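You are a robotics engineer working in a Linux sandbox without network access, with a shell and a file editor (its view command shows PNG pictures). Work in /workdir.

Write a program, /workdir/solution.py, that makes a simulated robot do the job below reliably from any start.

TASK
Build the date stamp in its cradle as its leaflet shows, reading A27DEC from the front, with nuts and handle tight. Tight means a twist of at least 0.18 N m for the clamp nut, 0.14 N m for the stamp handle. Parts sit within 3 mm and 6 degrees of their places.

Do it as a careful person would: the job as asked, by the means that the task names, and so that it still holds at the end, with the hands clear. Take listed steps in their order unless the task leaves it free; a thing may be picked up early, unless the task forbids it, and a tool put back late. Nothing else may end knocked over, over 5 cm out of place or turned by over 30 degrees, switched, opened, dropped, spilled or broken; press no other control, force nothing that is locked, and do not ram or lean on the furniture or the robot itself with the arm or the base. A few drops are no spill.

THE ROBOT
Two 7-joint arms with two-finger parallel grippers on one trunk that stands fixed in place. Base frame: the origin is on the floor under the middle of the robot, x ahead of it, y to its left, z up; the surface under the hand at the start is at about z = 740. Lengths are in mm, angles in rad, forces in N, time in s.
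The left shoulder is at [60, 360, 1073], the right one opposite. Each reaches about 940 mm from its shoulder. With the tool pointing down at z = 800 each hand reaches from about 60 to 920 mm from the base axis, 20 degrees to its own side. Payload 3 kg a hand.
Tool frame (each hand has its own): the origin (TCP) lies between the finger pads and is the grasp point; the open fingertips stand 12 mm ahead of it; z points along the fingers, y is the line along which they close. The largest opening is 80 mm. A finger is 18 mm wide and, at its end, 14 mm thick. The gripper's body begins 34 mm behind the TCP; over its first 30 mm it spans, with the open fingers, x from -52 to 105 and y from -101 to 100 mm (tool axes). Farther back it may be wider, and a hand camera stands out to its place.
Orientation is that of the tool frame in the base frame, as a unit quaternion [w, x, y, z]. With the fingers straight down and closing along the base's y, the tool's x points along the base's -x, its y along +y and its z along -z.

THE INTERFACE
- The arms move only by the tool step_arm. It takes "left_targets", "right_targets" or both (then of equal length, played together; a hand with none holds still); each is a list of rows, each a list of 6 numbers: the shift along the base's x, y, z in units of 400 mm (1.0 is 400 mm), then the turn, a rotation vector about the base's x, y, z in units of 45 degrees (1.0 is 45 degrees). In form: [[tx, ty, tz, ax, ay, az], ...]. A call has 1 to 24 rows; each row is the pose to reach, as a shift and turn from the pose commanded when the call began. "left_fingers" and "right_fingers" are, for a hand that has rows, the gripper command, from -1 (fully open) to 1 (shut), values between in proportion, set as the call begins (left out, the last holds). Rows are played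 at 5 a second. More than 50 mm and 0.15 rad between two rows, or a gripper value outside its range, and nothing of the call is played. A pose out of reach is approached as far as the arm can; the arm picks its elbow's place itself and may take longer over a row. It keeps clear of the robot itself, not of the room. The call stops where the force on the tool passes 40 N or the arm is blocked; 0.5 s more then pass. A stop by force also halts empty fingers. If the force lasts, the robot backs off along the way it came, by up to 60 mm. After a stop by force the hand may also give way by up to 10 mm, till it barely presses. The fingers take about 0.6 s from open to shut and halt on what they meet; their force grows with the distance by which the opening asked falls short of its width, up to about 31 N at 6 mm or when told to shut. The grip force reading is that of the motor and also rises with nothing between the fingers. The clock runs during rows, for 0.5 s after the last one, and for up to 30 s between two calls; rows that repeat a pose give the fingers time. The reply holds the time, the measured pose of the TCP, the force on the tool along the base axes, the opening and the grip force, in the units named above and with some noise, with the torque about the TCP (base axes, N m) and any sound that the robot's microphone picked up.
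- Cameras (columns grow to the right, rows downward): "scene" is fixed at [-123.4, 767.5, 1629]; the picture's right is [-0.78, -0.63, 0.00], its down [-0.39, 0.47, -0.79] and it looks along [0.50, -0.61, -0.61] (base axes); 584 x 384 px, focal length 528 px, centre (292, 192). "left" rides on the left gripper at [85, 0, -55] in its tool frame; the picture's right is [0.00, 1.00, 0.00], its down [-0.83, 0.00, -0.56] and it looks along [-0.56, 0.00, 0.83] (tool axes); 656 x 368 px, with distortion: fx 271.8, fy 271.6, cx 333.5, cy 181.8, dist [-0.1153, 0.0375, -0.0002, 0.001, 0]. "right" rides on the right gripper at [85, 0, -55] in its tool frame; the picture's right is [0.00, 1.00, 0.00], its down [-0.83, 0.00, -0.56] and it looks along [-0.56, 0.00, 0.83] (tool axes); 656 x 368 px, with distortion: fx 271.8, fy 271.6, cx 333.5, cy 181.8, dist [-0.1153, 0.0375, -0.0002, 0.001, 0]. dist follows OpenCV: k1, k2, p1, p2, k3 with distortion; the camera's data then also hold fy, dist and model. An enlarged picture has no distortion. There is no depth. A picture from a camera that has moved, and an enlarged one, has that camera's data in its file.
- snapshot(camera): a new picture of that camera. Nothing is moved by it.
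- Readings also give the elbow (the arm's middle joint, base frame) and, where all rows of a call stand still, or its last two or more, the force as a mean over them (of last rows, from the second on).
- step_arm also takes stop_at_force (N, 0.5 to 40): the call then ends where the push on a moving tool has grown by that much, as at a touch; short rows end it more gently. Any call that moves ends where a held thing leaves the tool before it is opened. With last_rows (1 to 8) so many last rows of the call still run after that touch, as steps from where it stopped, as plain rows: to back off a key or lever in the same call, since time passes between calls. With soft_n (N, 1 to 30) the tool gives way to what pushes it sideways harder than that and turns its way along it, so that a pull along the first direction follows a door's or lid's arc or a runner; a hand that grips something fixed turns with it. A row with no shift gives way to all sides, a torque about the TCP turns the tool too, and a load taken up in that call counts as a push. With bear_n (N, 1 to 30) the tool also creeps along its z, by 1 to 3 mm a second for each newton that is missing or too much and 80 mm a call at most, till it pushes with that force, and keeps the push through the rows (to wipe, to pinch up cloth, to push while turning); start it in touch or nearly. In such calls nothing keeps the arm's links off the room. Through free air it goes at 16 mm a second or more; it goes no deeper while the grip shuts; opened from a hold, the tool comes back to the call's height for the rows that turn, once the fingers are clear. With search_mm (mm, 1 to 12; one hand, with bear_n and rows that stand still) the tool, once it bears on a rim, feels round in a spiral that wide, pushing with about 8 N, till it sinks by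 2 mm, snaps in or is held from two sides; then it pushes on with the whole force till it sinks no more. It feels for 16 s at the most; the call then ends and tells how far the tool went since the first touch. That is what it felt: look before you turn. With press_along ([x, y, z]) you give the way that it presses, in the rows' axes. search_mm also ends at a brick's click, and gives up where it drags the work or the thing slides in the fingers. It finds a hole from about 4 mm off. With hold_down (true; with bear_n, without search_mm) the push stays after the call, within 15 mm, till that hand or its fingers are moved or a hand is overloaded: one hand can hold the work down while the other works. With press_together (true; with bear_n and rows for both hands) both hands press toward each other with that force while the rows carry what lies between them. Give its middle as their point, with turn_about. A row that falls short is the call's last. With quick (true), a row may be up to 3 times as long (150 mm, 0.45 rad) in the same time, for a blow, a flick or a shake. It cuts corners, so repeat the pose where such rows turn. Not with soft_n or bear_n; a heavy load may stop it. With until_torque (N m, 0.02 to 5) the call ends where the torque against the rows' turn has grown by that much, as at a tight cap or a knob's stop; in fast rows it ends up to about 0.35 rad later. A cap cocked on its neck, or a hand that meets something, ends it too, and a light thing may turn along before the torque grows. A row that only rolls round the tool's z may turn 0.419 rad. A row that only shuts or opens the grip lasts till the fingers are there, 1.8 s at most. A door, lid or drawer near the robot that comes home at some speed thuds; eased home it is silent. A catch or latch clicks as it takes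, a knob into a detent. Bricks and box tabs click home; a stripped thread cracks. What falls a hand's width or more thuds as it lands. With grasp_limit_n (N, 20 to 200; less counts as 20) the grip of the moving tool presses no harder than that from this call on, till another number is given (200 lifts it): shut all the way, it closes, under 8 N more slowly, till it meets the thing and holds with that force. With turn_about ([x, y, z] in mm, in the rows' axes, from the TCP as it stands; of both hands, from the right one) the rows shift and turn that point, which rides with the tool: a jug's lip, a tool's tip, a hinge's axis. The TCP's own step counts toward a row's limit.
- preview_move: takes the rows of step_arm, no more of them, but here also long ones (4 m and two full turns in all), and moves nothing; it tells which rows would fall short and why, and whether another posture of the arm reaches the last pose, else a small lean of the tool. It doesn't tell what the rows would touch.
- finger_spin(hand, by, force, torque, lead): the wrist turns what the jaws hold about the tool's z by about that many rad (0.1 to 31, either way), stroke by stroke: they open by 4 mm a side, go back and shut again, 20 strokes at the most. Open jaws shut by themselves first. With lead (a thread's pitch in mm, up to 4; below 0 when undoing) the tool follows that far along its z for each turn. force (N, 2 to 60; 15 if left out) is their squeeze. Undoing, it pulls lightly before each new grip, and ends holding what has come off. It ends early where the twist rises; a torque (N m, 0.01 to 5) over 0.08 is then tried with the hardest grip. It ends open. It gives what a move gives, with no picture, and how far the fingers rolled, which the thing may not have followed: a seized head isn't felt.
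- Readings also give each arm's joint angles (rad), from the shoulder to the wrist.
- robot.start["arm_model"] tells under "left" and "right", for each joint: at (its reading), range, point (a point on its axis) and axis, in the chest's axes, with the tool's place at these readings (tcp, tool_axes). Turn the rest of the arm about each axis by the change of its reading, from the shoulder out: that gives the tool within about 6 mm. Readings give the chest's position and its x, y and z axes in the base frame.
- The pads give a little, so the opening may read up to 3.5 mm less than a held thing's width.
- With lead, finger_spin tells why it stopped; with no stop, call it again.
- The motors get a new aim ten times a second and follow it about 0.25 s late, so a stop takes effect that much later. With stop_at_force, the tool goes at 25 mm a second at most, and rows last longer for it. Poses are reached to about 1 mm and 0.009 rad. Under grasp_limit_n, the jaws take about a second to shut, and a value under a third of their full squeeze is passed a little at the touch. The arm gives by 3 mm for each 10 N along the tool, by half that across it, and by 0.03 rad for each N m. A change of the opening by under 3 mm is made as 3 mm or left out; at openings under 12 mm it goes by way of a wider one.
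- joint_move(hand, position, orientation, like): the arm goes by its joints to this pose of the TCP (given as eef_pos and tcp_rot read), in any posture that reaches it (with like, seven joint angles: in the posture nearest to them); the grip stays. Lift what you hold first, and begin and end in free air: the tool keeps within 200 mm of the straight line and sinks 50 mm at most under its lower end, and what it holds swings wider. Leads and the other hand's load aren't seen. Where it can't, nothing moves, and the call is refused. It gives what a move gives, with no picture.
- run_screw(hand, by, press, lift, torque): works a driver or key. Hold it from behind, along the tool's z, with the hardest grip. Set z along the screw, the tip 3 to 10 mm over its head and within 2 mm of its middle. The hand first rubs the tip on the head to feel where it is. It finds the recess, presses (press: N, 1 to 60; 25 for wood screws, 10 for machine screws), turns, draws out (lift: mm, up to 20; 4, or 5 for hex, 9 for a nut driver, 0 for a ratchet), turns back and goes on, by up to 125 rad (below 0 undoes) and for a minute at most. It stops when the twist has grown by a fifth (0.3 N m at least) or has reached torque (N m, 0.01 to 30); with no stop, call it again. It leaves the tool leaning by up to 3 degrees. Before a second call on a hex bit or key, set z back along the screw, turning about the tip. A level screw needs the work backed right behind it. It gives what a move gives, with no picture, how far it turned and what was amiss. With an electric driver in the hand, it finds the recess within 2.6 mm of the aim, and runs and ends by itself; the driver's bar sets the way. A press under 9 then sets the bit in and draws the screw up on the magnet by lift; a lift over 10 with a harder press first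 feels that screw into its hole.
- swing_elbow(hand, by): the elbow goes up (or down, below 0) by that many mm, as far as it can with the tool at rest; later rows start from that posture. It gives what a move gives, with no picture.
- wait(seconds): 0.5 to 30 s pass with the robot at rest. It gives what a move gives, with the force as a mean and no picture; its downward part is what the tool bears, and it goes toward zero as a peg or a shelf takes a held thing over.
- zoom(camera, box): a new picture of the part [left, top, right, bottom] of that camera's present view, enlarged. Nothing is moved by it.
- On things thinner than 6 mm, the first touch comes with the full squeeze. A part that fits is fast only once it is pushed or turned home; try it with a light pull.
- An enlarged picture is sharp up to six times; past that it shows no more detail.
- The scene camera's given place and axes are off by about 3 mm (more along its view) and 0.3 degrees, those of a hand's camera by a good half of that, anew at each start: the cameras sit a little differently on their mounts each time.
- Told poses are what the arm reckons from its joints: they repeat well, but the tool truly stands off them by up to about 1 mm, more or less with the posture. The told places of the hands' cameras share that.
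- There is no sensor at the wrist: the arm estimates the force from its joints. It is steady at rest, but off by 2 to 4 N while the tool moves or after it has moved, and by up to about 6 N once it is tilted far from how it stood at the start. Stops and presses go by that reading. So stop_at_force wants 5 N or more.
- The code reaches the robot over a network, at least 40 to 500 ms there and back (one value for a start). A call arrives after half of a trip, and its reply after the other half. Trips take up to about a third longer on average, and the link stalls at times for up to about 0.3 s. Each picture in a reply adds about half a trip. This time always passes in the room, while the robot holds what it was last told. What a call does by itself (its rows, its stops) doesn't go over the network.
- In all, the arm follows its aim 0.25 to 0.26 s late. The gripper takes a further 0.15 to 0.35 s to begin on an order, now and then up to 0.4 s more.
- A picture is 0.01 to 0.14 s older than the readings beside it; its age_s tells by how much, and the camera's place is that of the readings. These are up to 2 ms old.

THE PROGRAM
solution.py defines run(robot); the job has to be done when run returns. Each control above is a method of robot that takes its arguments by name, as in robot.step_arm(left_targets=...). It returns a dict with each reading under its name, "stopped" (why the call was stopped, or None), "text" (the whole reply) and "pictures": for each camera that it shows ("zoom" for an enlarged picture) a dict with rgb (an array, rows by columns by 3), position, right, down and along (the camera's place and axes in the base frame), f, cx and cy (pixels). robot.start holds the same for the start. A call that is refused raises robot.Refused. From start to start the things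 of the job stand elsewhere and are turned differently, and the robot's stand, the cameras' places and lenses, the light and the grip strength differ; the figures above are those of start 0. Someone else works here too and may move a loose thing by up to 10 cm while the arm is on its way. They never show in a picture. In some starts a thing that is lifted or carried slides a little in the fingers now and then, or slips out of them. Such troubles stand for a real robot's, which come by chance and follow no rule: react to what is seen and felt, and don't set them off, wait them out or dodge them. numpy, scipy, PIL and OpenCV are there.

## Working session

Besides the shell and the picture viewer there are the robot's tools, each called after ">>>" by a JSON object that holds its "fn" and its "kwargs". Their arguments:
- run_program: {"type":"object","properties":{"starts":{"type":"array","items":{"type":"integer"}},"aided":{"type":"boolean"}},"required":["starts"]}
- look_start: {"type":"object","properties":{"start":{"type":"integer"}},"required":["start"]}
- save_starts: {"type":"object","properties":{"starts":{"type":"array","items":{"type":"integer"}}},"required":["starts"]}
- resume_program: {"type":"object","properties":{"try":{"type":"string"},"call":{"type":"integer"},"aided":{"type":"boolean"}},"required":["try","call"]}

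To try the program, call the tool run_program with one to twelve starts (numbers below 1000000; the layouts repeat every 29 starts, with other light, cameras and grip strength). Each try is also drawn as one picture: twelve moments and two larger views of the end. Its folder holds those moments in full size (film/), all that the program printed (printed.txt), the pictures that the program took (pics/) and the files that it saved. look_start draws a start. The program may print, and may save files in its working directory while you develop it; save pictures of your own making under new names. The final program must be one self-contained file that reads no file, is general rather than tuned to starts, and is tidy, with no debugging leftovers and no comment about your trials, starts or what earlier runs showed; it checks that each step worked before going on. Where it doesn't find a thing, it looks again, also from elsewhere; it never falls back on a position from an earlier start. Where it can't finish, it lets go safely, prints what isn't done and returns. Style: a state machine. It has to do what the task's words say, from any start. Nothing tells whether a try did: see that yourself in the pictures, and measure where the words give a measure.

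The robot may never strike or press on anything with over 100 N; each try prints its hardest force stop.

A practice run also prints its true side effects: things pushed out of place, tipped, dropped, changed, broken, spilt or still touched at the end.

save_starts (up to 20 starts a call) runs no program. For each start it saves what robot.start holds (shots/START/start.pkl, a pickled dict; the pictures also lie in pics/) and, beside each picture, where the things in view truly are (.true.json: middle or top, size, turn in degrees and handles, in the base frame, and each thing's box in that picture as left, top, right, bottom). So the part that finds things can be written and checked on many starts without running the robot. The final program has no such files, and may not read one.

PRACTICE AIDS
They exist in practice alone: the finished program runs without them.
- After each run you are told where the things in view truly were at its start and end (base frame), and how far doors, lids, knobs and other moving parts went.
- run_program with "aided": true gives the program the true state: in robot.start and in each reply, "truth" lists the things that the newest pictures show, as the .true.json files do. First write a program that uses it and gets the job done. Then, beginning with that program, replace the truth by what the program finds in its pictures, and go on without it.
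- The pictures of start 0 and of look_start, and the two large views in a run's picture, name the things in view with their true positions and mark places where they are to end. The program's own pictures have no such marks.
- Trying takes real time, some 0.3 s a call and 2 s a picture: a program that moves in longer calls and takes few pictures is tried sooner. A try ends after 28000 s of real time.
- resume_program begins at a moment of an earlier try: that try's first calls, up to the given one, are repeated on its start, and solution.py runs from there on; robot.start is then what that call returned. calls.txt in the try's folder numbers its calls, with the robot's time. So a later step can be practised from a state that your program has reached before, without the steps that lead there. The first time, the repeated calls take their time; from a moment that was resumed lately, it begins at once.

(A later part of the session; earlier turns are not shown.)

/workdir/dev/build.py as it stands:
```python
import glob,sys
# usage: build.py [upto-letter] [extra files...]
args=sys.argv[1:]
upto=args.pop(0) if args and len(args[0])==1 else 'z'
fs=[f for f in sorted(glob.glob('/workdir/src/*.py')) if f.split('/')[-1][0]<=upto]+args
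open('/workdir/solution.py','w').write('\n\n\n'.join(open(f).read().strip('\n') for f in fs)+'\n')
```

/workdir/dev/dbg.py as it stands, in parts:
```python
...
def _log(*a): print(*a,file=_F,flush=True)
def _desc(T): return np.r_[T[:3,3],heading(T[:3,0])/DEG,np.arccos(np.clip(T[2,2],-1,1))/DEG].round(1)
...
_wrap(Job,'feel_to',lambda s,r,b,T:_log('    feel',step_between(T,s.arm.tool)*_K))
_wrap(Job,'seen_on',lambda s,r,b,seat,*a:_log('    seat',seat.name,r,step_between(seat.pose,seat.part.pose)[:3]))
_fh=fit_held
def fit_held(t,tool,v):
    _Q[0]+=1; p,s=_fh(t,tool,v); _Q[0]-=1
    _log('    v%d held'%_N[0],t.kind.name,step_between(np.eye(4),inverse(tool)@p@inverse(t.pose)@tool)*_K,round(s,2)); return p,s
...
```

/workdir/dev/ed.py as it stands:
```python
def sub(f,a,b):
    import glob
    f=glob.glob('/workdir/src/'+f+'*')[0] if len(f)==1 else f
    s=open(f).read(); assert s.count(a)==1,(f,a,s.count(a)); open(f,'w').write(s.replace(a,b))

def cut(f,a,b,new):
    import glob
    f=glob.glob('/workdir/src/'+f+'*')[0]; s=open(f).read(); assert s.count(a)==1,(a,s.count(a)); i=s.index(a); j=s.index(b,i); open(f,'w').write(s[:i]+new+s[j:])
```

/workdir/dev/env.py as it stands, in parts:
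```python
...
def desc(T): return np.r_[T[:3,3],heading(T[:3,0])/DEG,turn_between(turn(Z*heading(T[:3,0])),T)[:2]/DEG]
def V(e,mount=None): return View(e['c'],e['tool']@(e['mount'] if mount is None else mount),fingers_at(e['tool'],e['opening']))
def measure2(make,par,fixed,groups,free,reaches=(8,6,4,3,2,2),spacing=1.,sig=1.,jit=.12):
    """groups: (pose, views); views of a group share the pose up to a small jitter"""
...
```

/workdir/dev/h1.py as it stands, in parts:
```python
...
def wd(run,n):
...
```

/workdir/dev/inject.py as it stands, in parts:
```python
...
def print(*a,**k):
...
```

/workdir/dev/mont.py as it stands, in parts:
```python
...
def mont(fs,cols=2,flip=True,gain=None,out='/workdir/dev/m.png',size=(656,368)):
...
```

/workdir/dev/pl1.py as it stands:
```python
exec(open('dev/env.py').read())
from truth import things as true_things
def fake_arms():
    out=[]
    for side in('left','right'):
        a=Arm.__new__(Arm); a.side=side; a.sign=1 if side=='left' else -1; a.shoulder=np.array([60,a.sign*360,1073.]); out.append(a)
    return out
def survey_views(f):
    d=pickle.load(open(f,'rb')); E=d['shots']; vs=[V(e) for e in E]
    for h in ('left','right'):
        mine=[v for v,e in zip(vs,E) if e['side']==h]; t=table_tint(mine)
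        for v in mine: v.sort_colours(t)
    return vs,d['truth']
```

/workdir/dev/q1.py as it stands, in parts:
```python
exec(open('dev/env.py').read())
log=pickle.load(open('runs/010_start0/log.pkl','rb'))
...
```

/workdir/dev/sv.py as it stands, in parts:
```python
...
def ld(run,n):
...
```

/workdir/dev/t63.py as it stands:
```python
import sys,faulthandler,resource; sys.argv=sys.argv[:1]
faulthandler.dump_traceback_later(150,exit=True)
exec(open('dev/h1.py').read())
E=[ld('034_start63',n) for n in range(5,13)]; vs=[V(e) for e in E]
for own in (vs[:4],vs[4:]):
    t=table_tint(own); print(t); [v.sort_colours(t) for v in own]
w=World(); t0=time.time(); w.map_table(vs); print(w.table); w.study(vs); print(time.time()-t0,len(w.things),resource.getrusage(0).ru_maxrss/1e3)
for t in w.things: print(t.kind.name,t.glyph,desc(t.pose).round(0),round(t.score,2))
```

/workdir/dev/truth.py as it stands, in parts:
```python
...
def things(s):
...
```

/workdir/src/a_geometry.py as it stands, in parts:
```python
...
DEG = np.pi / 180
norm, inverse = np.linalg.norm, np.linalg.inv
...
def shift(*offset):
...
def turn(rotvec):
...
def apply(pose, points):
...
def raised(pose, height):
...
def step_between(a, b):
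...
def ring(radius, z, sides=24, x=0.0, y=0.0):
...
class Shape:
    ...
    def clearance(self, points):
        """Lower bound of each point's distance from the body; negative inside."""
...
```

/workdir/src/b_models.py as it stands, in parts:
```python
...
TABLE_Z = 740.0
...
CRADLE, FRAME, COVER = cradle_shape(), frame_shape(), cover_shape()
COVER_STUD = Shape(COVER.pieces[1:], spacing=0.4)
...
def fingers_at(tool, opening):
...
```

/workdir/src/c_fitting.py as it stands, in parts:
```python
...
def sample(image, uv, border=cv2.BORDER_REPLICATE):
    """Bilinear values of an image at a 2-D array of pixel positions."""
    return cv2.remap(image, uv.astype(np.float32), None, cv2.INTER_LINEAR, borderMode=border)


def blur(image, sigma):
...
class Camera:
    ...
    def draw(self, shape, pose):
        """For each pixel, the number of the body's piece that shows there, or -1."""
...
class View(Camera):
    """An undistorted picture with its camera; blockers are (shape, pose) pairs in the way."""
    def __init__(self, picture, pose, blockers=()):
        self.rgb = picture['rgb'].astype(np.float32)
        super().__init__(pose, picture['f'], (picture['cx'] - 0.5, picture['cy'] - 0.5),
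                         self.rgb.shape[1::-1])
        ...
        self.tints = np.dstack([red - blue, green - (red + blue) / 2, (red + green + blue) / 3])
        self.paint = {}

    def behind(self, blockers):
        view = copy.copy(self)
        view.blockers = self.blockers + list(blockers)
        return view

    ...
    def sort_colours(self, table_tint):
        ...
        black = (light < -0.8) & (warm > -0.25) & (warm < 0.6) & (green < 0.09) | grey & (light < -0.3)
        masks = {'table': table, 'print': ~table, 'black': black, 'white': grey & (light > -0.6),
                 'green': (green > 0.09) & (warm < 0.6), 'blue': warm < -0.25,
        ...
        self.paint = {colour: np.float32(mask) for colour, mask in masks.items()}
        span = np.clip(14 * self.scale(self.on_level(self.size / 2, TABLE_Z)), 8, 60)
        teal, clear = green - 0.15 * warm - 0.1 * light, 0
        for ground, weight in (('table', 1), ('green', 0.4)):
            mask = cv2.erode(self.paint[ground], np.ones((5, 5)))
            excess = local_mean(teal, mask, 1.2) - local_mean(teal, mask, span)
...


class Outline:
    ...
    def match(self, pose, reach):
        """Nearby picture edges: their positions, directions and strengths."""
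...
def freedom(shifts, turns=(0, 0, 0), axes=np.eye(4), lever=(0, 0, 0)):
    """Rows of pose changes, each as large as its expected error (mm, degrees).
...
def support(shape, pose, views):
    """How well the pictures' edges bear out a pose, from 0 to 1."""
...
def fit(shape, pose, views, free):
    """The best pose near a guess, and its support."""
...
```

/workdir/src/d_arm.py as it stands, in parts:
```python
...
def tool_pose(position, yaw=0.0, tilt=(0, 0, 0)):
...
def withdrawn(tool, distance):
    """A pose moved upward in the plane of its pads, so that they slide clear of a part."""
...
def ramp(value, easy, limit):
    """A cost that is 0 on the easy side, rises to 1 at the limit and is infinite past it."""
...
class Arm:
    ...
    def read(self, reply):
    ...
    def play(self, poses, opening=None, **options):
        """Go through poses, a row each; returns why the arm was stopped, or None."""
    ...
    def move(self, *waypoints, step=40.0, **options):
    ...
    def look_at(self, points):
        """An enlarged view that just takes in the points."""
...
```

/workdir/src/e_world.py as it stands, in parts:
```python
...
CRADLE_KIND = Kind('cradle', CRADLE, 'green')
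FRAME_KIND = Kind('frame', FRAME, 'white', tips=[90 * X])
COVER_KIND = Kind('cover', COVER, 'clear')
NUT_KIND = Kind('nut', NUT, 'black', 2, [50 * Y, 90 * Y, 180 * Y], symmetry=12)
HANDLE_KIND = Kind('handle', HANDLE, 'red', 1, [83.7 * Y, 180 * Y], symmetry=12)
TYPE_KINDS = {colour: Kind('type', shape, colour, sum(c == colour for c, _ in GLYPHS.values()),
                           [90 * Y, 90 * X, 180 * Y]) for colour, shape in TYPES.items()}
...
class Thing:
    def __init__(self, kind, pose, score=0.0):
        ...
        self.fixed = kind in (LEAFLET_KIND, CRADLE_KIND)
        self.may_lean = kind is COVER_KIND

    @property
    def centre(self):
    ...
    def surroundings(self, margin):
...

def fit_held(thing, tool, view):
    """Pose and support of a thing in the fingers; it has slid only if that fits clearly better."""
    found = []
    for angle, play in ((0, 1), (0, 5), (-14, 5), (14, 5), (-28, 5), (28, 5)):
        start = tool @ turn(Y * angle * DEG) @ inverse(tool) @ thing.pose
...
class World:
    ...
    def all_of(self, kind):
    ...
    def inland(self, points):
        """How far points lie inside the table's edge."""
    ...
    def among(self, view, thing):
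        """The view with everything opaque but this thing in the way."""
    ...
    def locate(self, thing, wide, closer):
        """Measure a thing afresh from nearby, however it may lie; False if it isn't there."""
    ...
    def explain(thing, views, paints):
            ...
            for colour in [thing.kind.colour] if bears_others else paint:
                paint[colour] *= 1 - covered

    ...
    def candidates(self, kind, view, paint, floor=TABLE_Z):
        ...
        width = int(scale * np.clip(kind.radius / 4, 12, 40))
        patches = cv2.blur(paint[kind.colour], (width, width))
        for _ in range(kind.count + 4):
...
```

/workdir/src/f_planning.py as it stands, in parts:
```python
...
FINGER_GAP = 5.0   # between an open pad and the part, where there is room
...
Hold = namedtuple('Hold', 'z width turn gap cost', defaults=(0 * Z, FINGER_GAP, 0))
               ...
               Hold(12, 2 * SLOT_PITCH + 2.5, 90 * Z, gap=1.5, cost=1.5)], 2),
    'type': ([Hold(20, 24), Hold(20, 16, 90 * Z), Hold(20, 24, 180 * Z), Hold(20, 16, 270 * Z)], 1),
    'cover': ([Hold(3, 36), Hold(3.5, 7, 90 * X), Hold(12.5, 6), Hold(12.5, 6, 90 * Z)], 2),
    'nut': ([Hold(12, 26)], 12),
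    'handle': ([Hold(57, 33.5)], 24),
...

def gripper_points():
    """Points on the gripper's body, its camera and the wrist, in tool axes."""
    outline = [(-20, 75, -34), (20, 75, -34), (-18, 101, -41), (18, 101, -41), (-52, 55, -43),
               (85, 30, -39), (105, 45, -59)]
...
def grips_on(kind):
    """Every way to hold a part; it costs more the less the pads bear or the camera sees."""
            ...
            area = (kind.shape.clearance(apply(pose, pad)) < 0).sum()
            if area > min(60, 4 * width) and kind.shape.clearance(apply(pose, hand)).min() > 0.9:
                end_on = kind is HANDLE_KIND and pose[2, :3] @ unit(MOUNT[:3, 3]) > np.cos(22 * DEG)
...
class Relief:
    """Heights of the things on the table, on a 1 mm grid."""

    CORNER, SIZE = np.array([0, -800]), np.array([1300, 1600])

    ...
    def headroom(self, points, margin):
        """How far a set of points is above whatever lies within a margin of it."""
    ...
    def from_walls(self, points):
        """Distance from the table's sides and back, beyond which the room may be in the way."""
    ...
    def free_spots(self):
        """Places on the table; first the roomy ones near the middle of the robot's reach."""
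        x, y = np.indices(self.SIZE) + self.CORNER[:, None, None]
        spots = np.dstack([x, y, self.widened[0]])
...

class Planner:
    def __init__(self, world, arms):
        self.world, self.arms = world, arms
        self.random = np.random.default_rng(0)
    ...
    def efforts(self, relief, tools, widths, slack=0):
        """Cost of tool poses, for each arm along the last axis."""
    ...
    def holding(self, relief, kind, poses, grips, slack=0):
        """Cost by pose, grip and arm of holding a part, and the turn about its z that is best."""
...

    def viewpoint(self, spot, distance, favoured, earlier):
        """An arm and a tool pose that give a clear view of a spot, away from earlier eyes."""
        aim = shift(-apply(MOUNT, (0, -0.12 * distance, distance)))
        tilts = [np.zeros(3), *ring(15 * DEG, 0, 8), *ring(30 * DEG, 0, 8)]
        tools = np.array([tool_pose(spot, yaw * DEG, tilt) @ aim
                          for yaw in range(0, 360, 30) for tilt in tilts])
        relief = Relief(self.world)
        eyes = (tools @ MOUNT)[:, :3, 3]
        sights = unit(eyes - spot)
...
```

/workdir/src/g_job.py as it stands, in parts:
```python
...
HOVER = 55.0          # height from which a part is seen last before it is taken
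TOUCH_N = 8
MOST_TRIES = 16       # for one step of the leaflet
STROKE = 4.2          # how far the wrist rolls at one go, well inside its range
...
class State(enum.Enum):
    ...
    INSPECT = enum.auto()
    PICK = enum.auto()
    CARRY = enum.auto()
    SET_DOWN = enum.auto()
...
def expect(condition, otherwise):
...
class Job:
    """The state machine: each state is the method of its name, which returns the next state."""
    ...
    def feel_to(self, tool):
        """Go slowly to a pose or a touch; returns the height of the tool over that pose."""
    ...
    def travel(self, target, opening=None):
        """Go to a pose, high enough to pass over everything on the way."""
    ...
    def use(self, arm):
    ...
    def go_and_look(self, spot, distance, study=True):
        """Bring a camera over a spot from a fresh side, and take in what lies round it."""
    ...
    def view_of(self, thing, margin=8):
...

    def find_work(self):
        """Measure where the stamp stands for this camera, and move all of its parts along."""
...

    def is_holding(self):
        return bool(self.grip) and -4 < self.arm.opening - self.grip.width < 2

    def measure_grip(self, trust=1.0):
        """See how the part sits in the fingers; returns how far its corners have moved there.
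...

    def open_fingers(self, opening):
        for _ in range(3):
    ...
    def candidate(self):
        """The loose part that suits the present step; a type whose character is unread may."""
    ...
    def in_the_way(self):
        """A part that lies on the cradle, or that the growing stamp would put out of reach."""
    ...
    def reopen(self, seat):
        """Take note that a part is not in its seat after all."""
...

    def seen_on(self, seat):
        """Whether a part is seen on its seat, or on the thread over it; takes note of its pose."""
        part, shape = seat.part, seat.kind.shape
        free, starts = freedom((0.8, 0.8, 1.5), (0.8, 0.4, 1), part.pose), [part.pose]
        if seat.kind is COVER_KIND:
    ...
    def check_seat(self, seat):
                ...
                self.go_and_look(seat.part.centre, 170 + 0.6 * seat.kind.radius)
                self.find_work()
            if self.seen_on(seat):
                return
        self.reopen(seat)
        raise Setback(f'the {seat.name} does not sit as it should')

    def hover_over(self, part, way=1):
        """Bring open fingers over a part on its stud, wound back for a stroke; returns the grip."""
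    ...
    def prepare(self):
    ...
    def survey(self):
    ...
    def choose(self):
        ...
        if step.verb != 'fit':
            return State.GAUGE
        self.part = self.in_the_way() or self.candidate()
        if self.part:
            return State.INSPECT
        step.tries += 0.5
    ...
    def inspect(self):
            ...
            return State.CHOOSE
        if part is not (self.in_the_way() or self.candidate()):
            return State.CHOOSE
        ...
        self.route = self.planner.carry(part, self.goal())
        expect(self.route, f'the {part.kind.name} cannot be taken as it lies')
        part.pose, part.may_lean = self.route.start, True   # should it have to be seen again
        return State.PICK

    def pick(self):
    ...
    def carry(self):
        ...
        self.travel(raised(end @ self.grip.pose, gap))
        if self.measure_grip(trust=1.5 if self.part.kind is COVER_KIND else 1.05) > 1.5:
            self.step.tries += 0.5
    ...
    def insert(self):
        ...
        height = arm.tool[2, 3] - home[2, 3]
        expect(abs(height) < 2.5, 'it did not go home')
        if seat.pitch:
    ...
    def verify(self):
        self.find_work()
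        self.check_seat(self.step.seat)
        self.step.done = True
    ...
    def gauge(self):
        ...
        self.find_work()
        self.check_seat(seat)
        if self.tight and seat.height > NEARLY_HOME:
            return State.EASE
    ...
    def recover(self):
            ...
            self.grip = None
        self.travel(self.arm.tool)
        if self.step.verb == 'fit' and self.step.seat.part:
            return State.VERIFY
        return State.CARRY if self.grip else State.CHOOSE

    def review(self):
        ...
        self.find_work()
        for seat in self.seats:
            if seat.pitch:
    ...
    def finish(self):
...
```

```bash
cd /workdir && cat > dev/t59.py <<'E'
import sys; sys.argv=sys.argv[:1]
exec(open('dev/h1.py').read())
run='034_start59'
e=ld(run,109); w=wd(run,109); c=w.all_of(COVER_KIND)[0]; G=inverse(e['tool'])@c.pose
ims=[]
for n in (109,110,112,113):
    e=ld(run,n); w=wd(run,n); c=w.all_of(COVER_KIND)[0]; v=w.among(V(e),c); P=e['tool']@G
    print(n,'plate',np.array([support(COVER,raised(P,-d),[v]) for d in np.arange(0,4.1,.5)]),'stud',np.array([support(COVER_STUD,raised(P,-d),[v]) for d in np.arange(0,4.1,.5)]))
    ims.append(draw(v,[(COVER,P)],1))
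mont(ims,2)
E
python3 dev/t59.py
```

```text
109 plate [0.36 0.37 0.4  0.43 0.51 0.49 0.49 0.43 0.39] stud [0.26 0.29 0.34 0.38 0.45 0.42 0.35 0.27 0.29]
110 plate [0.36 0.45 0.48 0.5  0.5  0.46 0.45 0.46 0.42] stud [0.3  0.32 0.31 0.38 0.42 0.35 0.36 0.47 0.41]
112 plate [0.37 0.43 0.41 0.42 0.43 0.45 0.51 0.55 0.5 ] stud [0.31 0.3  0.31 0.31 0.36 0.34 0.35 0.46 0.44]
113 plate [0.36 0.33 0.31 0.34 0.39 0.44 0.5  0.47 0.4 ] stud [0.3  0.35 0.31 0.32 0.41 0.41 0.36 0.32 0.31]
```

View /workdir/dev/m.png

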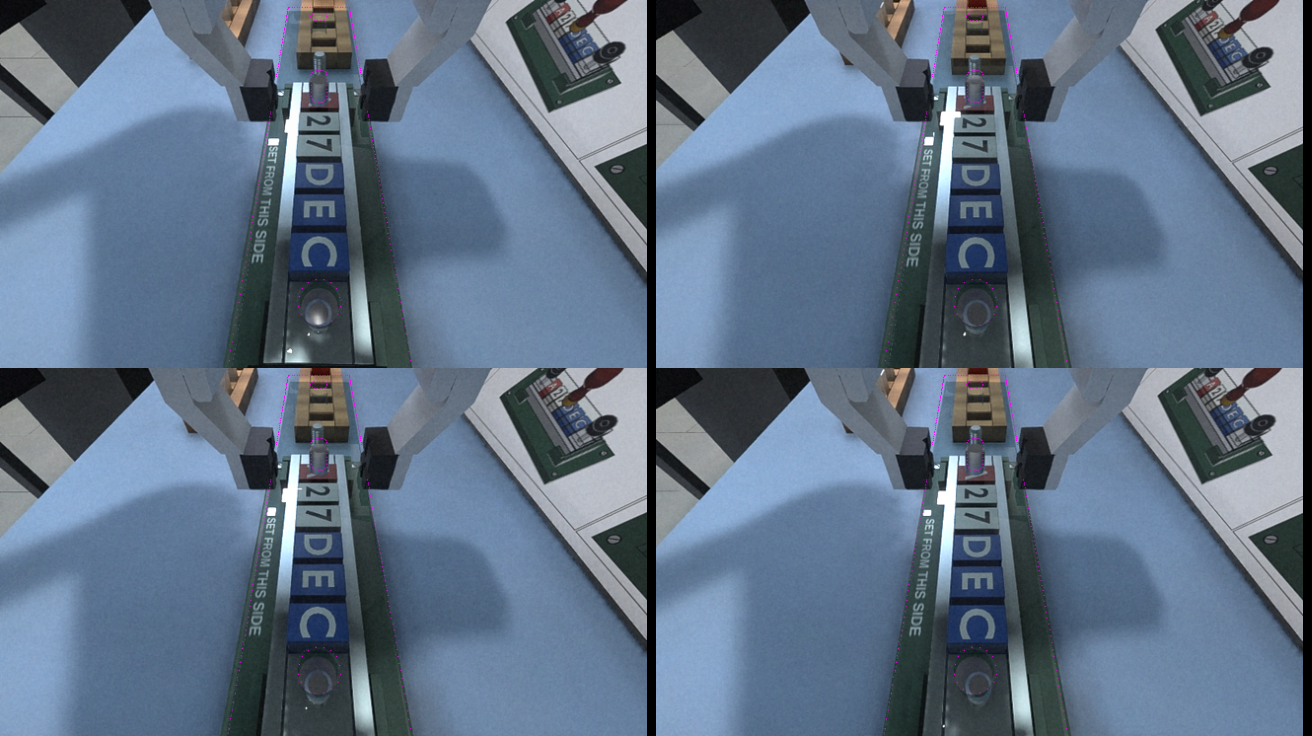

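```bash
cd /workdir && python3 - <<'E'
import glob,re,numpy as np
for d in sorted(glob.glob('runs/02[48]*')+glob.glob('runs/03[134]*')):
    try: L=open(d+'/trace.txt').read().split('\n')
    except: continue
    for l in L:
        if re.match(r'\d+ [A-Z_]+ ',l): s=l.split()[1]
        m=re.match(r'    v(\d+) held (\w+) \[(.*)\] (.*)',l)
        if m:
            x=np.array(m[3].split(),float)
            if np.linalg.norm(x[:3])>1.9 or abs(x[4])>3: print(d[5:].replace('start',''),s[0],m[1],m[2],x[[0,2,4]].round(1),m[4],end=' ; ')
E
```

```text
028_18 C 68 type [ 0.4  2.4 -0.2] 0.84 ; 028_21 C 19 type [-0.   2.8  1.2] 0.92 ; 028_25 P 23 cover [-4.3 -0.2  1.2] 0.68 ; 028_4 P 142 handle [ 1.5 -3.1 -0.2] 0.69 ; 028_8 C 34 type [0.4 1.9 0. ] 0.82 ; 028_8 C 80 cover [-1.3 -1.5  1.3] 0.54 ; 031_16 C 26 frame [-0.1  2.5 -0.1] 0.63 ; 031_16 C 128 nut [  2.5   0.8 -14. ] 0.54 ; 031_21 C 19 type [-0.5  2.  -1.7] 0.92 ; 031_21 C 60 type [ 0.3  2.  -0.3] 0.82 ; 031_25 P 25 cover [-7.8 -0.4 -0.6] 0.72 ; 031_25 C 26 cover [-0.3  4.8  2.4] 0.71 ; 031_25 C 94 cover [0.4 2.6 0.1] 0.66 ; 033_10 C 75 type [-0.   3.1  0.2] 0.81 ; 033_13 C 120 type [-0.2  3.7  0.4] 0.87 ; 033_6 C 42 frame [ 0.9 -3.3 -3.9] 0.64 ; 033_6 C 132 cover [0.5 2.4 0.1] 0.6 ; 033_6 P 149 nut [-0.6  0.8 -3.8] 0.82 ; 033_9 P 160 cover [-0.3 -4.6  0.7] 0.7 ; 033_9 P 249 handle [-0.6  1.8  1.5] 0.67 ; 034_12 P 124 nut [ 1.2  0.3 -9.8] 0.74 ; 034_13 C 247 handle [ 1.   4.1 -0.7] 0.61 ; 034_37 P 23 frame [ 2.3  1.1 13.8] 0.57 ; 034_59 C 110 cover [2.7 0.  0.7] 0.63 ; 034_59 C 112 cover [ 1.   2.6 -0.9] 0.66 ; 034_65 P 72 type [ 1.4 -1.4 -0.8] 0.86 ; 
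```

```bash
cd /workdir && python3 - <<'E'
exec(open('dev/ed.py').read())
# held fit
sub('e','''def fit_held(thing, tool, view):
    """Pose and support of a thing in the fingers; it has slid only if that fits clearly better."""
    found = []
''','''def fit_held(thing, tool, view, wariness):
    """Pose and support of a thing in the fingers.

    It may have sunk under its weight; any other move has to fit better by more than wariness.
    """
    pose, score = fit(thing.shape, thing.pose, [view], freedom((0, 0, 2.5)))
    found = [(score + wariness - 0.01, pose, score)]
''')
cut('g','    def measure_grip','    def open_fingers','''    def measure_grip(self, wariness=0.0):
        """See how the part sits in the fingers; returns how far its corners have moved there."""
        expect(self.is_holding(), 'the part has slipped out of the fingers')
        part, tool = self.part, self.arm.tool
        part.pose = tool @ inverse(self.grip.pose)
        before = part.corners
        pose, score = fit_held(part, tool, self.view_of(part, 12), wariness)
        expect(score > 0.3, 'the part is not seen clearly in the fingers')
        part.pose, self.grip = pose, self.grip._replace(pose=inverse(pose) @ tool)
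        return norm(part.corners - before, axis=1).max()

''')
sub('g',"self.measure_grip(trust=1.5 if self.part.kind is COVER_KIND else 1.05)","self.measure_grip(0.2 if self.part.kind is COVER_KIND else 0.04)")
sub('g',"expect(abs(height) < 2.5, 'it did not go home')","expect(abs(height) < max(2.5, (seat.entry - seat.lands) / 3), 'it did not go home')")
# find_work / check_seat / recover
cut('g','    def find_work','    def is_holding','''    def sees_work(self):
        """Whether the frame is seen in its place; corrects where all fitted parts are known to be."""
        frame = self.seats[0].part
        pose, score = fit(FRAME, frame.pose, [self.view_of(frame)],
                          freedom((1.2, 1.2, 1.2), (0, 0, 0.6)))
        correction = pose @ inverse(frame.pose)
        for seat in (self.cradle, *self.seats):
            if seat.part and score > 0.3:
                seat.part.pose = correction @ seat.part.pose
        return score > 0.3

''')
cut('g','    def seen_on','        free, starts','''    def seen_on(self, seat, part):
        """Whether a part is seen on a seat, or on the thread over it; takes note of its pose."""
        shape = part.shape
''')
sub('g','''                self.find_work()
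            if self.seen_on(seat):
                return
        self.reopen(seat)
''','''            in_sight = self.sees_work()
            if in_sight and self.seen_on(seat, seat.part):
                return
        expect(in_sight or seat.kind is FRAME_KIND, 'the frame is not seen in its place')
        self.reopen(seat)
''')
sub('g','''    def hover_over''','''    def has_fallen_home(self):
        """Whether the part in work has dropped right onto a seat; if so, it is left there."""
        part = self.part
        for seat in (self.step.seat, self.step.seat.mate):
            if (seat.pitch and seat.kind is part.kind and not seat.part
                    and norm((part.pose - seat.pose)[:2, 3]) < 5
                    and self.sees_work() and self.seen_on(seat, part)):
                seat.part, part.fixed = part, True
        return part.fixed

    def hover_over''')
sub('g','''        """Whether the part in work has dropped right onto a seat; if so, it is left there."""''',
'''        """Whether the part in work has dropped right onto its thread; if so, it is left there."""''')
sub('g',"        if part is not (self.in_the_way() or self.candidate()):","        if self.has_fallen_home() or part is not (self.in_the_way() or self.candidate()):")
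sub('g','''            return State.GAUGE
        self.part = self.in_the_way()''','''            return State.GAUGE
        if step.seat.part:
            return State.VERIFY
        self.part = self.in_the_way()''')
sub('g','''        self.find_work()
        if seat.kind is HANDLE_KIND:
            expect(self.seen_on(seat.base), 'its stud is not seen')''','''        expect(seat.kind is FRAME_KIND or self.sees_work(), 'the frame is not seen in its place')
        if seat.kind is HANDLE_KIND:
            expect(self.seen_on(seat.base, seat.base.part), 'its stud is not seen')''')
sub('g','''        self.find_work()
        self.check_seat(self.step.seat)''','''        self.check_seat(self.step.seat)''')
sub('g','''        self.find_work()
        self.check_seat(seat)
        if self.tight''','''        self.check_seat(seat)
        if self.tight''')
sub('g','''        self.find_work()
        for seat in self.seats:''','''        for seat in self.seats:''')
sub('g','''        self.travel(self.arm.tool)
        if self.step.verb == 'fit' and self.step.seat.part:
            return State.VERIFY
''','''        self.move(withdrawn(self.arm.tool, 20), step=5)
''')
# memory
sub('c',"return cv2.remap(image, uv.astype(np.float32), None, cv2.INTER_LINEAR, borderMode=border)","return cv2.remap(np.float32(image), np.float32(uv), None, cv2.INTER_LINEAR, borderMode=border)")
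sub('c',"        self.rgb = picture['rgb'].astype(np.float32)\n","        rgb = np.float32(picture['rgb'])\n")
s=open('src/c_fitting.py').read().replace('self.rgb','rgb'); open('src/c_fitting.py','w').write(s)
cut('c',"        masks = {'table'","        span = np.clip",'''        self.paint = {
            'table': table, 'print': ~table, 'black': black, 'white': grey & (light > -0.6),
            'green': (green > 0.09) & (warm < 0.6), 'blue': warm < -0.25,
            'red': (warm > 0.55) & (green < -0.1), 'wood': (warm > 0.6) & (green > -0.1),
            'brass': (warm > 0.8) & (green > 0.08), 'rubber': (light < -0.5) & (warm > 0)}
''')
sub('c',"cv2.erode(self.paint[ground],","cv2.erode(np.float32(self.paint[ground]),")
sub('e',"paint[colour] *= 1 - covered","paint[colour][covered > 0] = 0")
sub('e',"cv2.blur(paint[kind.colour],","cv2.blur(np.float32(paint[kind.colour]),")
cut('f',"        x, y = np.indices(self.SIZE)","\n\nclass Planner",'''        heights = ndimage.maximum_filter(self.widened[0], 3)[::3, ::3]
        x, y = 3 * np.indices(heights.shape) + self.CORNER[:, None, None]
        spots = np.dstack([x, y, heights])
        bare = (heights == TABLE_Z) & (self.world.inland(spots) > 0)
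        room = 3 * cv2.distanceTransform(np.uint8(bare), cv2.DIST_L2, 3)
        worth = (np.minimum(room, 80) + 0.5 * np.minimum(self.world.inland(spots), 120)
                 - 0.1 * abs(y) - 0.2 * np.maximum(abs(x - 560) - 80, 0))
        usable = (room > 30) & (self.from_walls(spots) > 160) & (x % 12 == 0) & (y % 12 == 0)
        return spots[usable][np.argsort(-worth[usable])]
''')
sub('f',"np.array([0, -800]), np.array([1300, 1600])","np.array([0, -804]), np.array([1300, 1608])")
sub('dev/env.py',"def V(e,mount=None): return View(e['c'],e['tool']@(e['mount'] if mount is None else mount),fingers_at(e['tool'],e['opening']))",
"def V(e,mount=None):\n    v=View(e['c'],e['tool']@(e['mount'] if mount is None else mount),fingers_at(e['tool'],e['opening'])); v.rgb=e['c']['rgb']; return v")
sub('dev/dbg.py',"def fit_held(t,tool,v):\n    _Q[0]+=1; p,s=_fh(t,tool,v)","def fit_held(t,tool,v,w):\n    _Q[0]+=1; p,s=_fh(t,tool,v,w)")
sub('dev/dbg.py',"lambda s,r,b,seat,*a:_log('    seat',seat.name,r,step_between(seat.pose,seat.part.pose)[:3])","lambda s,r,b,seat,p:_log('    seat',seat.name,r,step_between(seat.pose,p.pose)[:3])")
E
grep -n find_work src/*; python3 -c "
import numpy as np; a=np.zeros((3,3),np.float32); print(np.float32(a) is a, np.__version__)"; python3 dev/t63.py | sed -n 5p; python3 -c "
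import cv2; print(cv2.getNumThreads())"; head -32 src/a_geometry.py
```

```text
True 2.3.5
32.85813307762146 19 249.896
2
import copy
import enum
import functools
import itertools
import re
from collections import namedtuple

import cv2
import numpy as np
from scipy import ndimage
from scipy.spatial import ConvexHull
from scipy.spatial.transform import Rotation

# ---------------------------------------------------------------------------
# Poses are 4 x 4 matrices; lengths are in mm and angles in rad.
# ---------------------------------------------------------------------------

X, Y, Z = np.eye(3)
DEG = np.pi / 180
norm, inverse = np.linalg.norm, np.linalg.inv


def unit(v):
    v = np.asarray(v, float)
    return v / np.maximum(norm(v, axis=-1, keepdims=True), 1e-12)


def dot(a, b):
    return (a * b).sum(-1)


def shift(*offset):
```

```bash
cd /workdir && grep -m2 -B1 "plan None" runs/034_start52/trace.txt | cut -c1-120; grep -m1 -B1 -A8 "plan None" runs/034_start65/trace.txt | cut -c1-160; cat > dev/mc.py <<'E'
import sys; sys.argv=sys.argv[:1]
exec(open('dev/h1.py').read()); exec(open('dev/pl1.py').read())
n=int([l for l in open('runs/034_start52/trace.txt') if 'locate' in l][-1].split()[0][1:])
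w=wd('034_start52',n); P=Planner(w,fake_arms()); C=w.all_of(CRADLE_KIND)[0]
E=min(w.all_of(TYPE_KINDS['blue']),key=lambda t:norm(t.centre-[621,-69,748])); w.things.remove(E); R=Relief(w)
print('E',desc(E.pose),P.holding(R,E.kind,[E.pose],grips_on(E.kind))[0].min())
rng=np.random.default_rng(1)
for kind in (TYPE_KINDS['blue'],NUT_KIND,HANDLE_KIND,COVER_KIND):
    res={}; t0=time.time()
    while sum(map(len,res.values()))<200:
        k=rng.integers(len(kind.rests)); pose=shift(C.pose[:3,3]+[*rng.uniform(-1,1,2)*(np.array([41,114])+kind.radius+30),0])@turn(Z*rng.uniform(0,7))@kind.rests[k]
        p=apply(pose,kind.shape.points); d=min(t.shape.clearance(apply(inverse(t.pose),p)).min() for t in w.things)
        if not 0<d<25: continue
        res.setdefault(k,[]).append(P.holding(R,kind,[pose],grips_on(kind))[0].min()<np.inf)
    print(kind.name,len(grips_on(kind)),{int(k):(len(v),round(float(np.mean(v)),2)) for k,v in sorted(res.items())},'%.0fs'%(time.time()-t0))
E
python3 dev/mc.py
```

```text
    v71 locate True type None [613.7 -54.9 748.8 -29.3  89.8] 0.71
    plan None 4s
--
    v75 locate True type None [613.4 -55.3 748.9 169.6  90.1] 0.72
    plan None 3s
    v80 locate True cover None [ 614.1 -374.8  750.3   83.1   28.5] 0.64
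    plan None 0s
    plan None 1s
  !! the cover cannot be taken as it lies open 79.8 [ 619.5 -386.5  891.5  -60.   179.9]
437 RECOVER fit clear cover right 1.5
440 INSPECT fit clear cover right 2.0
    v84 locate True cover None [ 613.9 -375.1  749.7   83.1   27.9] 0.57
    plan ('right', 6, 'lean', np.float64(0.0), '[ 0.   0.  20.5]', 'tilts', [28, 0], '[685.4 -76.4 788.7 -90.2   0. ]', True) 1s
461 PICK fit clear cover right 2.0
    v85 cover [ 0.45 -0.53 -0.21  0.07 -0.33  0.15] 0.59
E [613.71 -55.25 748.35  36.78  20.41  97.07] inf
type 1276 {0: (37, 1.0), 1: (53, 0.64), 2: (51, 0.84), 3: (59, 0.95)} 7s
nut 216 {0: (51, 0.94), 1: (48, 0.46), 2: (49, 0.49), 3: (52, 0.96)} 12s
handle 183 {0: (70, 1.0), 1: (62, 0.97), 2: (68, 0.4)} 20s
cover 132 {0: (200, 0.59)} 5s
```

```bash
cd /workdir && cp -r src /tmp/src_bak && python3 - <<'E'
exec(open('dev/ed.py').read())
sub('f',"""    'type': ([Hold(20, 24), Hold(20, 16, 90 * Z), Hold(20, 24, 180 * Z), Hold(20, 16, 270 * Z)], 1),
""","""    'type': ([Hold(20, 24), Hold(20, 16, 90 * Z), Hold(20, 24, 180 * Z), Hold(20, 16, 270 * Z),
              Hold(16, 32, 90 * X, cost=1), Hold(16, 32, -90 * X, cost=1)], 1),
""")
sub('f',"'nut': ([Hold(12, 26)], 12),","'nut': ([Hold(12, 26), Hold(9, 18, 90 * X, cost=1), Hold(9, 18, -90 * X, cost=1)], 12),")
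E
python3 dev/mc.py
```

```text
E [613.71 -55.25 748.35  36.78  20.41  97.07] 0.21481869084116112
type 1806 {0: (37, 1.0), 1: (53, 0.85), 2: (51, 0.98), 3: (59, 0.95)} 7s
nut 792 {0: (51, 0.94), 1: (48, 0.46), 2: (49, 0.96), 3: (52, 0.96)} 25s
handle 183 {0: (70, 1.0), 1: (62, 0.97), 2: (68, 0.4)} 19s
cover 132 {0: (200, 0.59)} 5s
```

```bash
cd /workdir && python3 - <<'E'
exec(open('dev/ed.py').read())
sub('f',"min(60, 4 * width)","min(60, 3 * width)")
sub('f','''        tilts = [np.zeros(3), *ring(15 * DEG, 0, 8), *ring(30 * DEG, 0, 8)]
        tools = np.array([tool_pose(spot, yaw * DEG, tilt) @ aim
                          for yaw in range(0, 360, 30) for tilt in tilts])
        relief = Relief(self.world)
''','''        tools, relief = shift(spot) @ FROM_ABOVE @ aim, Relief(self.world)
''')
sub('f','''

def gripper_points''','''
FROM_ABOVE = np.array([tool_pose((0, 0, 0), yaw * DEG, tilt * DEG) for yaw in range(0, 360, 30)
                       for tilt in (np.zeros(3), *ring(15, 0, 8), *ring(30, 0, 8))])


def gripper_points''')
sub('f','''    def viewpoint(self''','''    def drag(self, part):
        """An arm, a pose with its shut fingers on a part, and the shift that draws the part clear."""
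        relief, points = Relief(self.world, part), apply(part.pose, part.shape.points)

        def hindrance(pull):
            return (ramp(self.world.inland(points + pull).min(), 110, 20) + self.random.random()
                    + sum((relief.headroom(points + share * pull, margin) < -3) * (1 if margin else 3)
                          for share in (0.25, 0.5, 0.75, 1) for margin in (0, 6, 12, 18, 30)))

        pull = min(ring(45, 0, 16), key=hindrance)
        top = part.centre - Z * Relief(self.world).headroom(part.centre[None], 4)
        tools = shift(top) @ FROM_ABOVE @ shift(0, 0, -14)
        costs = sum(self.efforts(relief, shift(share * pull) @ tools, -2 * FINGER_GAP)
                    for share in (0, 0.5, 1))
        best, arm = np.unravel_index(costs.argmin(), costs.shape)
        return (self.arms[arm], tools[best], pull) if costs.min() < np.inf else None

    def viewpoint(self''')
sub('e',"        self.may_lean = kind is COVER_KIND\n","        self.may_lean = kind is COVER_KIND\n        self.stuck = False   # no way to take it was found at the last look\n")
sub('g',"    PICK = enum.auto()\n","    DRAG = enum.auto()\n    PICK = enum.auto()\n")
sub('g','''        expect(self.route, f'the {part.kind.name} cannot be taken as it lies')
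        part.pose, part.may_lean = self.route.start, True   # should it have to be seen again
        return State.PICK
''','''        part.may_lean = True   # should it have to be seen again
        if part.stuck and not self.route:
            return State.DRAG
        part.stuck = not self.route
        expect(self.route, f'the {part.kind.name} cannot be taken as it lies')
        part.pose = self.route.start
        return State.PICK

    def drag(self):
        """With shut fingers on its top, draw a part out of a place where it cannot be gripped."""
        choice = self.planner.drag(self.part)
        expect(choice, f'the {self.part.kind.name} cannot be reached')
        arm, tool, pull = choice
        self.use(arm)
        self.travel(raised(tool, 15), opening=0)
        expect(self.feel_to(raised(tool, -12)) > 2.5, 'the part was not felt where it was seen')
        arm.play([shift(share * pull) @ arm.tool for share in np.linspace(0, 1, 12)],
                 bear_n=TOUCH_N, press_along=[0, 0, -1])
        self.part.pose = shift(pull) @ self.part.pose
        self.move(raised(arm.tool, HOVER), step=15)
        return State.CHOOSE
''')
sub('dev/mc.py',"res.setdefault(k,[]).append(P.holding(R,kind,[pose],grips_on(kind))[0].min()<np.inf)","""ok=P.holding(R,kind,[pose],grips_on(kind))[0].min()<np.inf; res.setdefault(k,[]).append(ok)
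        if not ok and len(dr)<14:
            t=Thing(kind,pose); w.things.append(t); r=P.drag(t); w.things.remove(t)
            dr.append('-' if not r else 'Y' if P.holding(R,kind,[shift(r[2])@pose],grips_on(kind))[0].min()<np.inf else 'n')""")
sub('dev/mc.py',"res={};","res={}; dr=[];")
sub('dev/mc.py',"print(kind.name,","print(kind.name,''.join(dr),")
E
python3 dev/mc.py
```

```text
E [613.71 -55.25 748.35  36.78  20.41  97.07] 0.21481869084116112
type YYYYYYYYnYYY 1806 {0: (37, 1.0), 1: (53, 0.85), 2: (51, 0.98), 3: (59, 0.95)} 10s
nut YYYYYnYYYYYYYY 792 {0: (51, 0.94), 1: (48, 0.46), 2: (49, 0.96), 3: (52, 0.96)} 30s
handle nnnnYnnnnnYnnn 183 {0: (70, 1.0), 1: (62, 0.97), 2: (68, 0.4)} 23s
cover -nn-Y-n--nnnnY 136 {0: (200, 0.82)} 8s
```

```bash
cd /workdir && cat > dev/p_drag.py <<'E'
def run(robot):
    j=Job(robot); j.prepare(); j.survey(); w=j.world
    parts=w.all_of(COVER_KIND)+w.all_of(HANDLE_KIND)+w.all_of(NUT_KIND)[:1]+sorted([t for t in w.things if t.kind.name=='type'],key=lambda t:t.pose[2,2])[:1]
    def see(p):
        closer=[]
        for _ in range(2):
            wide=j.go_and_look(p.centre,160+.6*p.kind.radius,False); closer.append(j.arm.look_at(p.surroundings(24)))
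        return w.locate(p,wide,closer)
    for p in parts:
        try:
            j.part=p; j.eyes=[]; see(p); a=p.centre; t0=_desc(p.pose)[3:]; j.drag(); b=p.centre; ok=see(p)
            print(p.kind.name,t0,'from',a.round(),'meant',(b-a).round(),'got',ok,(p.centre-a).round(),_desc(p.pose)[3:])
        except Setback as e: print(p.kind.name,e)
    j.finish()
E
python3 dev/build.py dev/dbg.py dev/p_drag.py
```

```text
(no output)
```

>>> {"fn": "run_program", "kwargs": {"starts": [18,7], "aided": true}}

```text
start 18: the program ran to its end; ended at 270 s after 177 calls; force stops 1, the hardest at 40 N; side effects: none; picture: runs/035_start18/film.png
truly, at the start (base frame, mm): type frame middle [513.0, -241.0, 762.0], turned -9.0 degrees; letter a type middle [697.0, 192.0, 756.0], turned 76.0 degrees; figure two type middle [699.0, 141.0, 756.0], turned -159.0 degrees; figure seven type middle [444.0, 54.0, 748.0], turned -112.0 degrees; letter d type middle [596.0, 313.0, 756.0], turned -161.0 degrees; letter e type middle [411.0, 146.0, 756.0], turned 50.0 degrees; letter c type middle [455.0, 284.0, 756.0], turned 137.0 degrees; clear cover middle [500.0, -81.0, 748.0], turned -138.0 degrees; clamp nut middle [759.0, -189.0, 749.0], turned -51.0 degrees; clamp nut middle [721.0, -305.0, 749.0], turned -82.0 degrees; stamp handle middle [800.0, -383.0, 755.0], turned 136.0 degrees; cover rest middle [600.0, -345.0, 746.0], turned -90.0 degrees; letter b type middle [640.0, 230.0, 762.0], turned -90.0 degrees; figure three type middle [506.0, 129.0, 762.0], turned -89.0 degrees; letter holder middle [640.0, 190.0, 749.0], turned -90.0 degrees; figure four type middle [506.0, 89.0, 762.0], turned -89.0 degrees
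truly, at the end (base frame, mm): type frame middle [513.0, -241.0, 762.0], turned -9.0 degrees; letter a type middle [721.0, 211.0, 748.0], turned 9.0 degrees; figure two type middle [699.0, 141.0, 756.0], turned -159.0 degrees; figure seven type middle [444.0, 54.0, 748.0], turned -112.0 degrees; letter d type middle [596.0, 313.0, 756.0], turned -161.0 degrees; letter e type middle [411.0, 146.0, 756.0], turned 50.0 degrees; letter c type middle [455.0, 284.0, 756.0], turned 137.0 degrees; clear cover middle [501.0, -125.0, 748.0], turned -138.0 degrees; clamp nut middle [728.0, -219.0, 749.0], turned -51.0 degrees; clamp nut middle [721.0, -305.0, 749.0], turned -82.0 degrees; stamp handle middle [799.0, -380.0, 756.0], turned 170.0 degrees; cover rest middle [600.0, -345.0, 746.0], turned -90.0 degrees; spray bottle middle [200.0, 660.0, 885.0], turned 90.0 degrees; figure three type middle [506.0, 129.0, 762.0], turned -89.0 degrees; letter b type middle [640.0, 230.0, 762.0], turned -90.0 degrees
cover [42.5  0.6] from [500. -81. 749.] meant [  0. -45.   0.] got True [  0. -44.   0.] [42.2  2.1]
handle [-61.4  83.5] from [ 799. -383.  756.] meant [-42. -17.   0.] got False [-42. -17.   0.] [-61.4  83.5]
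nut [21.4  0.4] from [ 759. -189.  749.] meant [-32. -32.   0.] got True [-31. -30.  -0.] [22.   0.4]
type [75.8  0.6] from [697. 191. 757.] meant [42. 17.  0.] got True [25. 19. -9.] [-152.8   92.2]

start 7: the program ran to its end; ended at 282 s after 169 calls; force stops 0; side effects: none; picture: runs/035_start7/film.png
truly, at the start (base frame, mm): type frame middle [586.0, -160.0, 762.0], turned -89.0 degrees; letter a type middle [591.0, 22.0, 756.0], turned -117.0 degrees; figure two type middle [560.0, 334.0, 756.0], turned -93.0 degrees; figure seven type middle [563.0, 64.0, 756.0], turned 83.0 degrees; letter d type middle [539.0, -67.0, 756.0], turned 1.0 degrees; letter e type middle [496.0, -7.0, 756.0], turned 42.0 degrees; letter c type middle [715.0, 361.0, 756.0], turned 115.0 degrees; clear cover middle [611.0, -374.0, 756.0], turned -97.0 degrees; clamp nut middle [695.0, -240.0, 749.0], turned -71.0 degrees; clamp nut middle [736.0, -337.0, 749.0], turned -150.0 degrees; stamp handle middle [859.0, -409.0, 776.0], turned -56.0 degrees; cover rest middle [647.0, -331.0, 746.0], turned -89.0 degrees; letter b type middle [690.0, 230.0, 762.0], turned -90.0 degrees; figure three type middle [570.0, 210.0, 762.0], turned -90.0 degrees; figure four type middle [570.0, 170.0, 762.0], turned -90.0 degrees; letter holder middle [690.0, 190.0, 749.0], turned -90.0 degrees
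truly, at the end (base frame, mm): type frame middle [586.0, -160.0, 762.0], turned -89.0 degrees; letter a type middle [591.0, 22.0, 756.0], turned -117.0 degrees; figure two type middle [560.0, 334.0, 756.0], turned -93.0 degrees; figure seven type middle [563.0, 64.0, 756.0], turned 83.0 degrees; letter d type middle [497.0, -92.0, 748.0], turned 34.0 degrees; letter e type middle [496.0, -7.0, 756.0], turned 42.0 degrees; letter c type middle [715.0, 361.0, 756.0], turned 115.0 degrees; clear cover middle [581.0, -374.0, 748.0], turned -92.0 degrees; clamp nut middle [739.0, -240.0, 749.0], turned -71.0 degrees; clamp nut middle [736.0, -337.0, 749.0], turned -150.0 degrees; stamp handle middle [841.0, -413.0, 755.0], turned -69.0 degrees; figure three type middle [570.0, 210.0, 762.0], turned -90.0 degrees; figure four type middle [570.0, 170.0, 762.0], turned -90.0 degrees; figure holder middle [570.0, 190.0, 749.0], turned -90.0 degrees; cover rest middle [647.0, -331.0, 746.0], turned -89.0 degrees
cover [83.1 28.5] from [ 611. -374.  758.] meant [-45.   0.   0.] got True [-30.  -0.  -8.] [88.1  0.4]
handle [-0.1  0.1] from [ 859. -408.  776.] meant [-42. -17.   0.] got False [-42. -17.   0.] [-0.1  0.1]
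nut [3.9 0.3] from [ 695. -240.  750.] meant [45.  0.  0.] got True [44.  1. -0.] [4.4 0.6]
type [1.9 0.2] from [539. -66. 757.] meant [-32. -32.   0.] got True [-43. -26.  -9.] [13.8 90.9]
```

```bash
cd /workdir && grep -A7 DRAG runs/035_start18/trace.txt | cut -c1-220 | head -24; grep "type 7\|type None" runs/035_start18/trace.txt; grep -n "type 7\|type None\|SURVEY" runs/028_start18/trace.txt | head
```

```text
84 DRAG fit type frame right 0
      R stopped in row 10 (left hand): the force on the tool passed its limit at 40 N (the readings are from after the stop); the commanded pose is now the measured one open 0.5
    feel [ 0.53 -0.17  9.57 -0.23 -0.11  0.11]
    v22 locate True cover None [ 500.5 -125.7  741.1   42.2    2.1] 0.61
    v26 locate True handle None [ 773.3 -357.8  751.7  -61.4   83.5] 0.68
140 DRAG fit type frame right 0
    feel [ 0.61 -0.1  13.26 -0.11 -0.46 -0.  ]
    v30 locate False handle None [ 731.7 -375.1  751.7  -61.4   83.5] 0.68
    v34 locate True nut None [ 758.7 -189.1  740.1   21.4    0.4] 0.77
179 DRAG fit type frame right 0
    feel [ 0.47 -0.59 10.   -0.23 -0.23 -0.  ]
    v38 locate True nut None [ 727.9 -219.4  740.    22.     0.4] 0.78
    v42 locate True type A [696.8 191.1 740.5  75.8   0.6] 0.72
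230 DRAG fit type frame left 0
    feel [-0.02 -0.22  8.84 -0.    0.11  0.11]
    v46 locate True type A [ 706.4  203.6  749.1 -152.8   92.2] 0.71
261 FINISH fit type frame left 0
    v12 new type None [443.9  53.3 740.   39.3   0. ] 0.68
4:10 SURVEY fit type frame right 0
17:    v12 new type None [443.5  53.4 740.   38.9   0. ] 0.69
85:200 INSPECT fit type 7 left 0.5
86:    v39 locate True type 7 [ 457.2   64.1  747.5 -139.4   90. ] 0.87
88:206 PICK fit type 7 left 0.5
102:231 CARRY fit type 7 left 0.5
106:248 SET_DOWN fit type 7 left 0.5
108:254 INSPECT fit type 7 left 1.0
109:    v44 locate True type 7 [745.1  73.  739.3 -90.5   0. ] 0.74
111:264 PICK fit type 7 left 1.0
```

```bash
cd /workdir && sed -i 's/^MOST_TRIES = 16 /MOST_TRIES = 20 /' src/g_job.py && python3 dev/build.py dev/dbg.py dev/inject.py; rm -rf runs/02[0-7]*/v*.pkl; du -sh runs; df -h . | tail -1
```

```text
4.9G	runs
/dev/vda        252G  6.4G   75G   8% /
```

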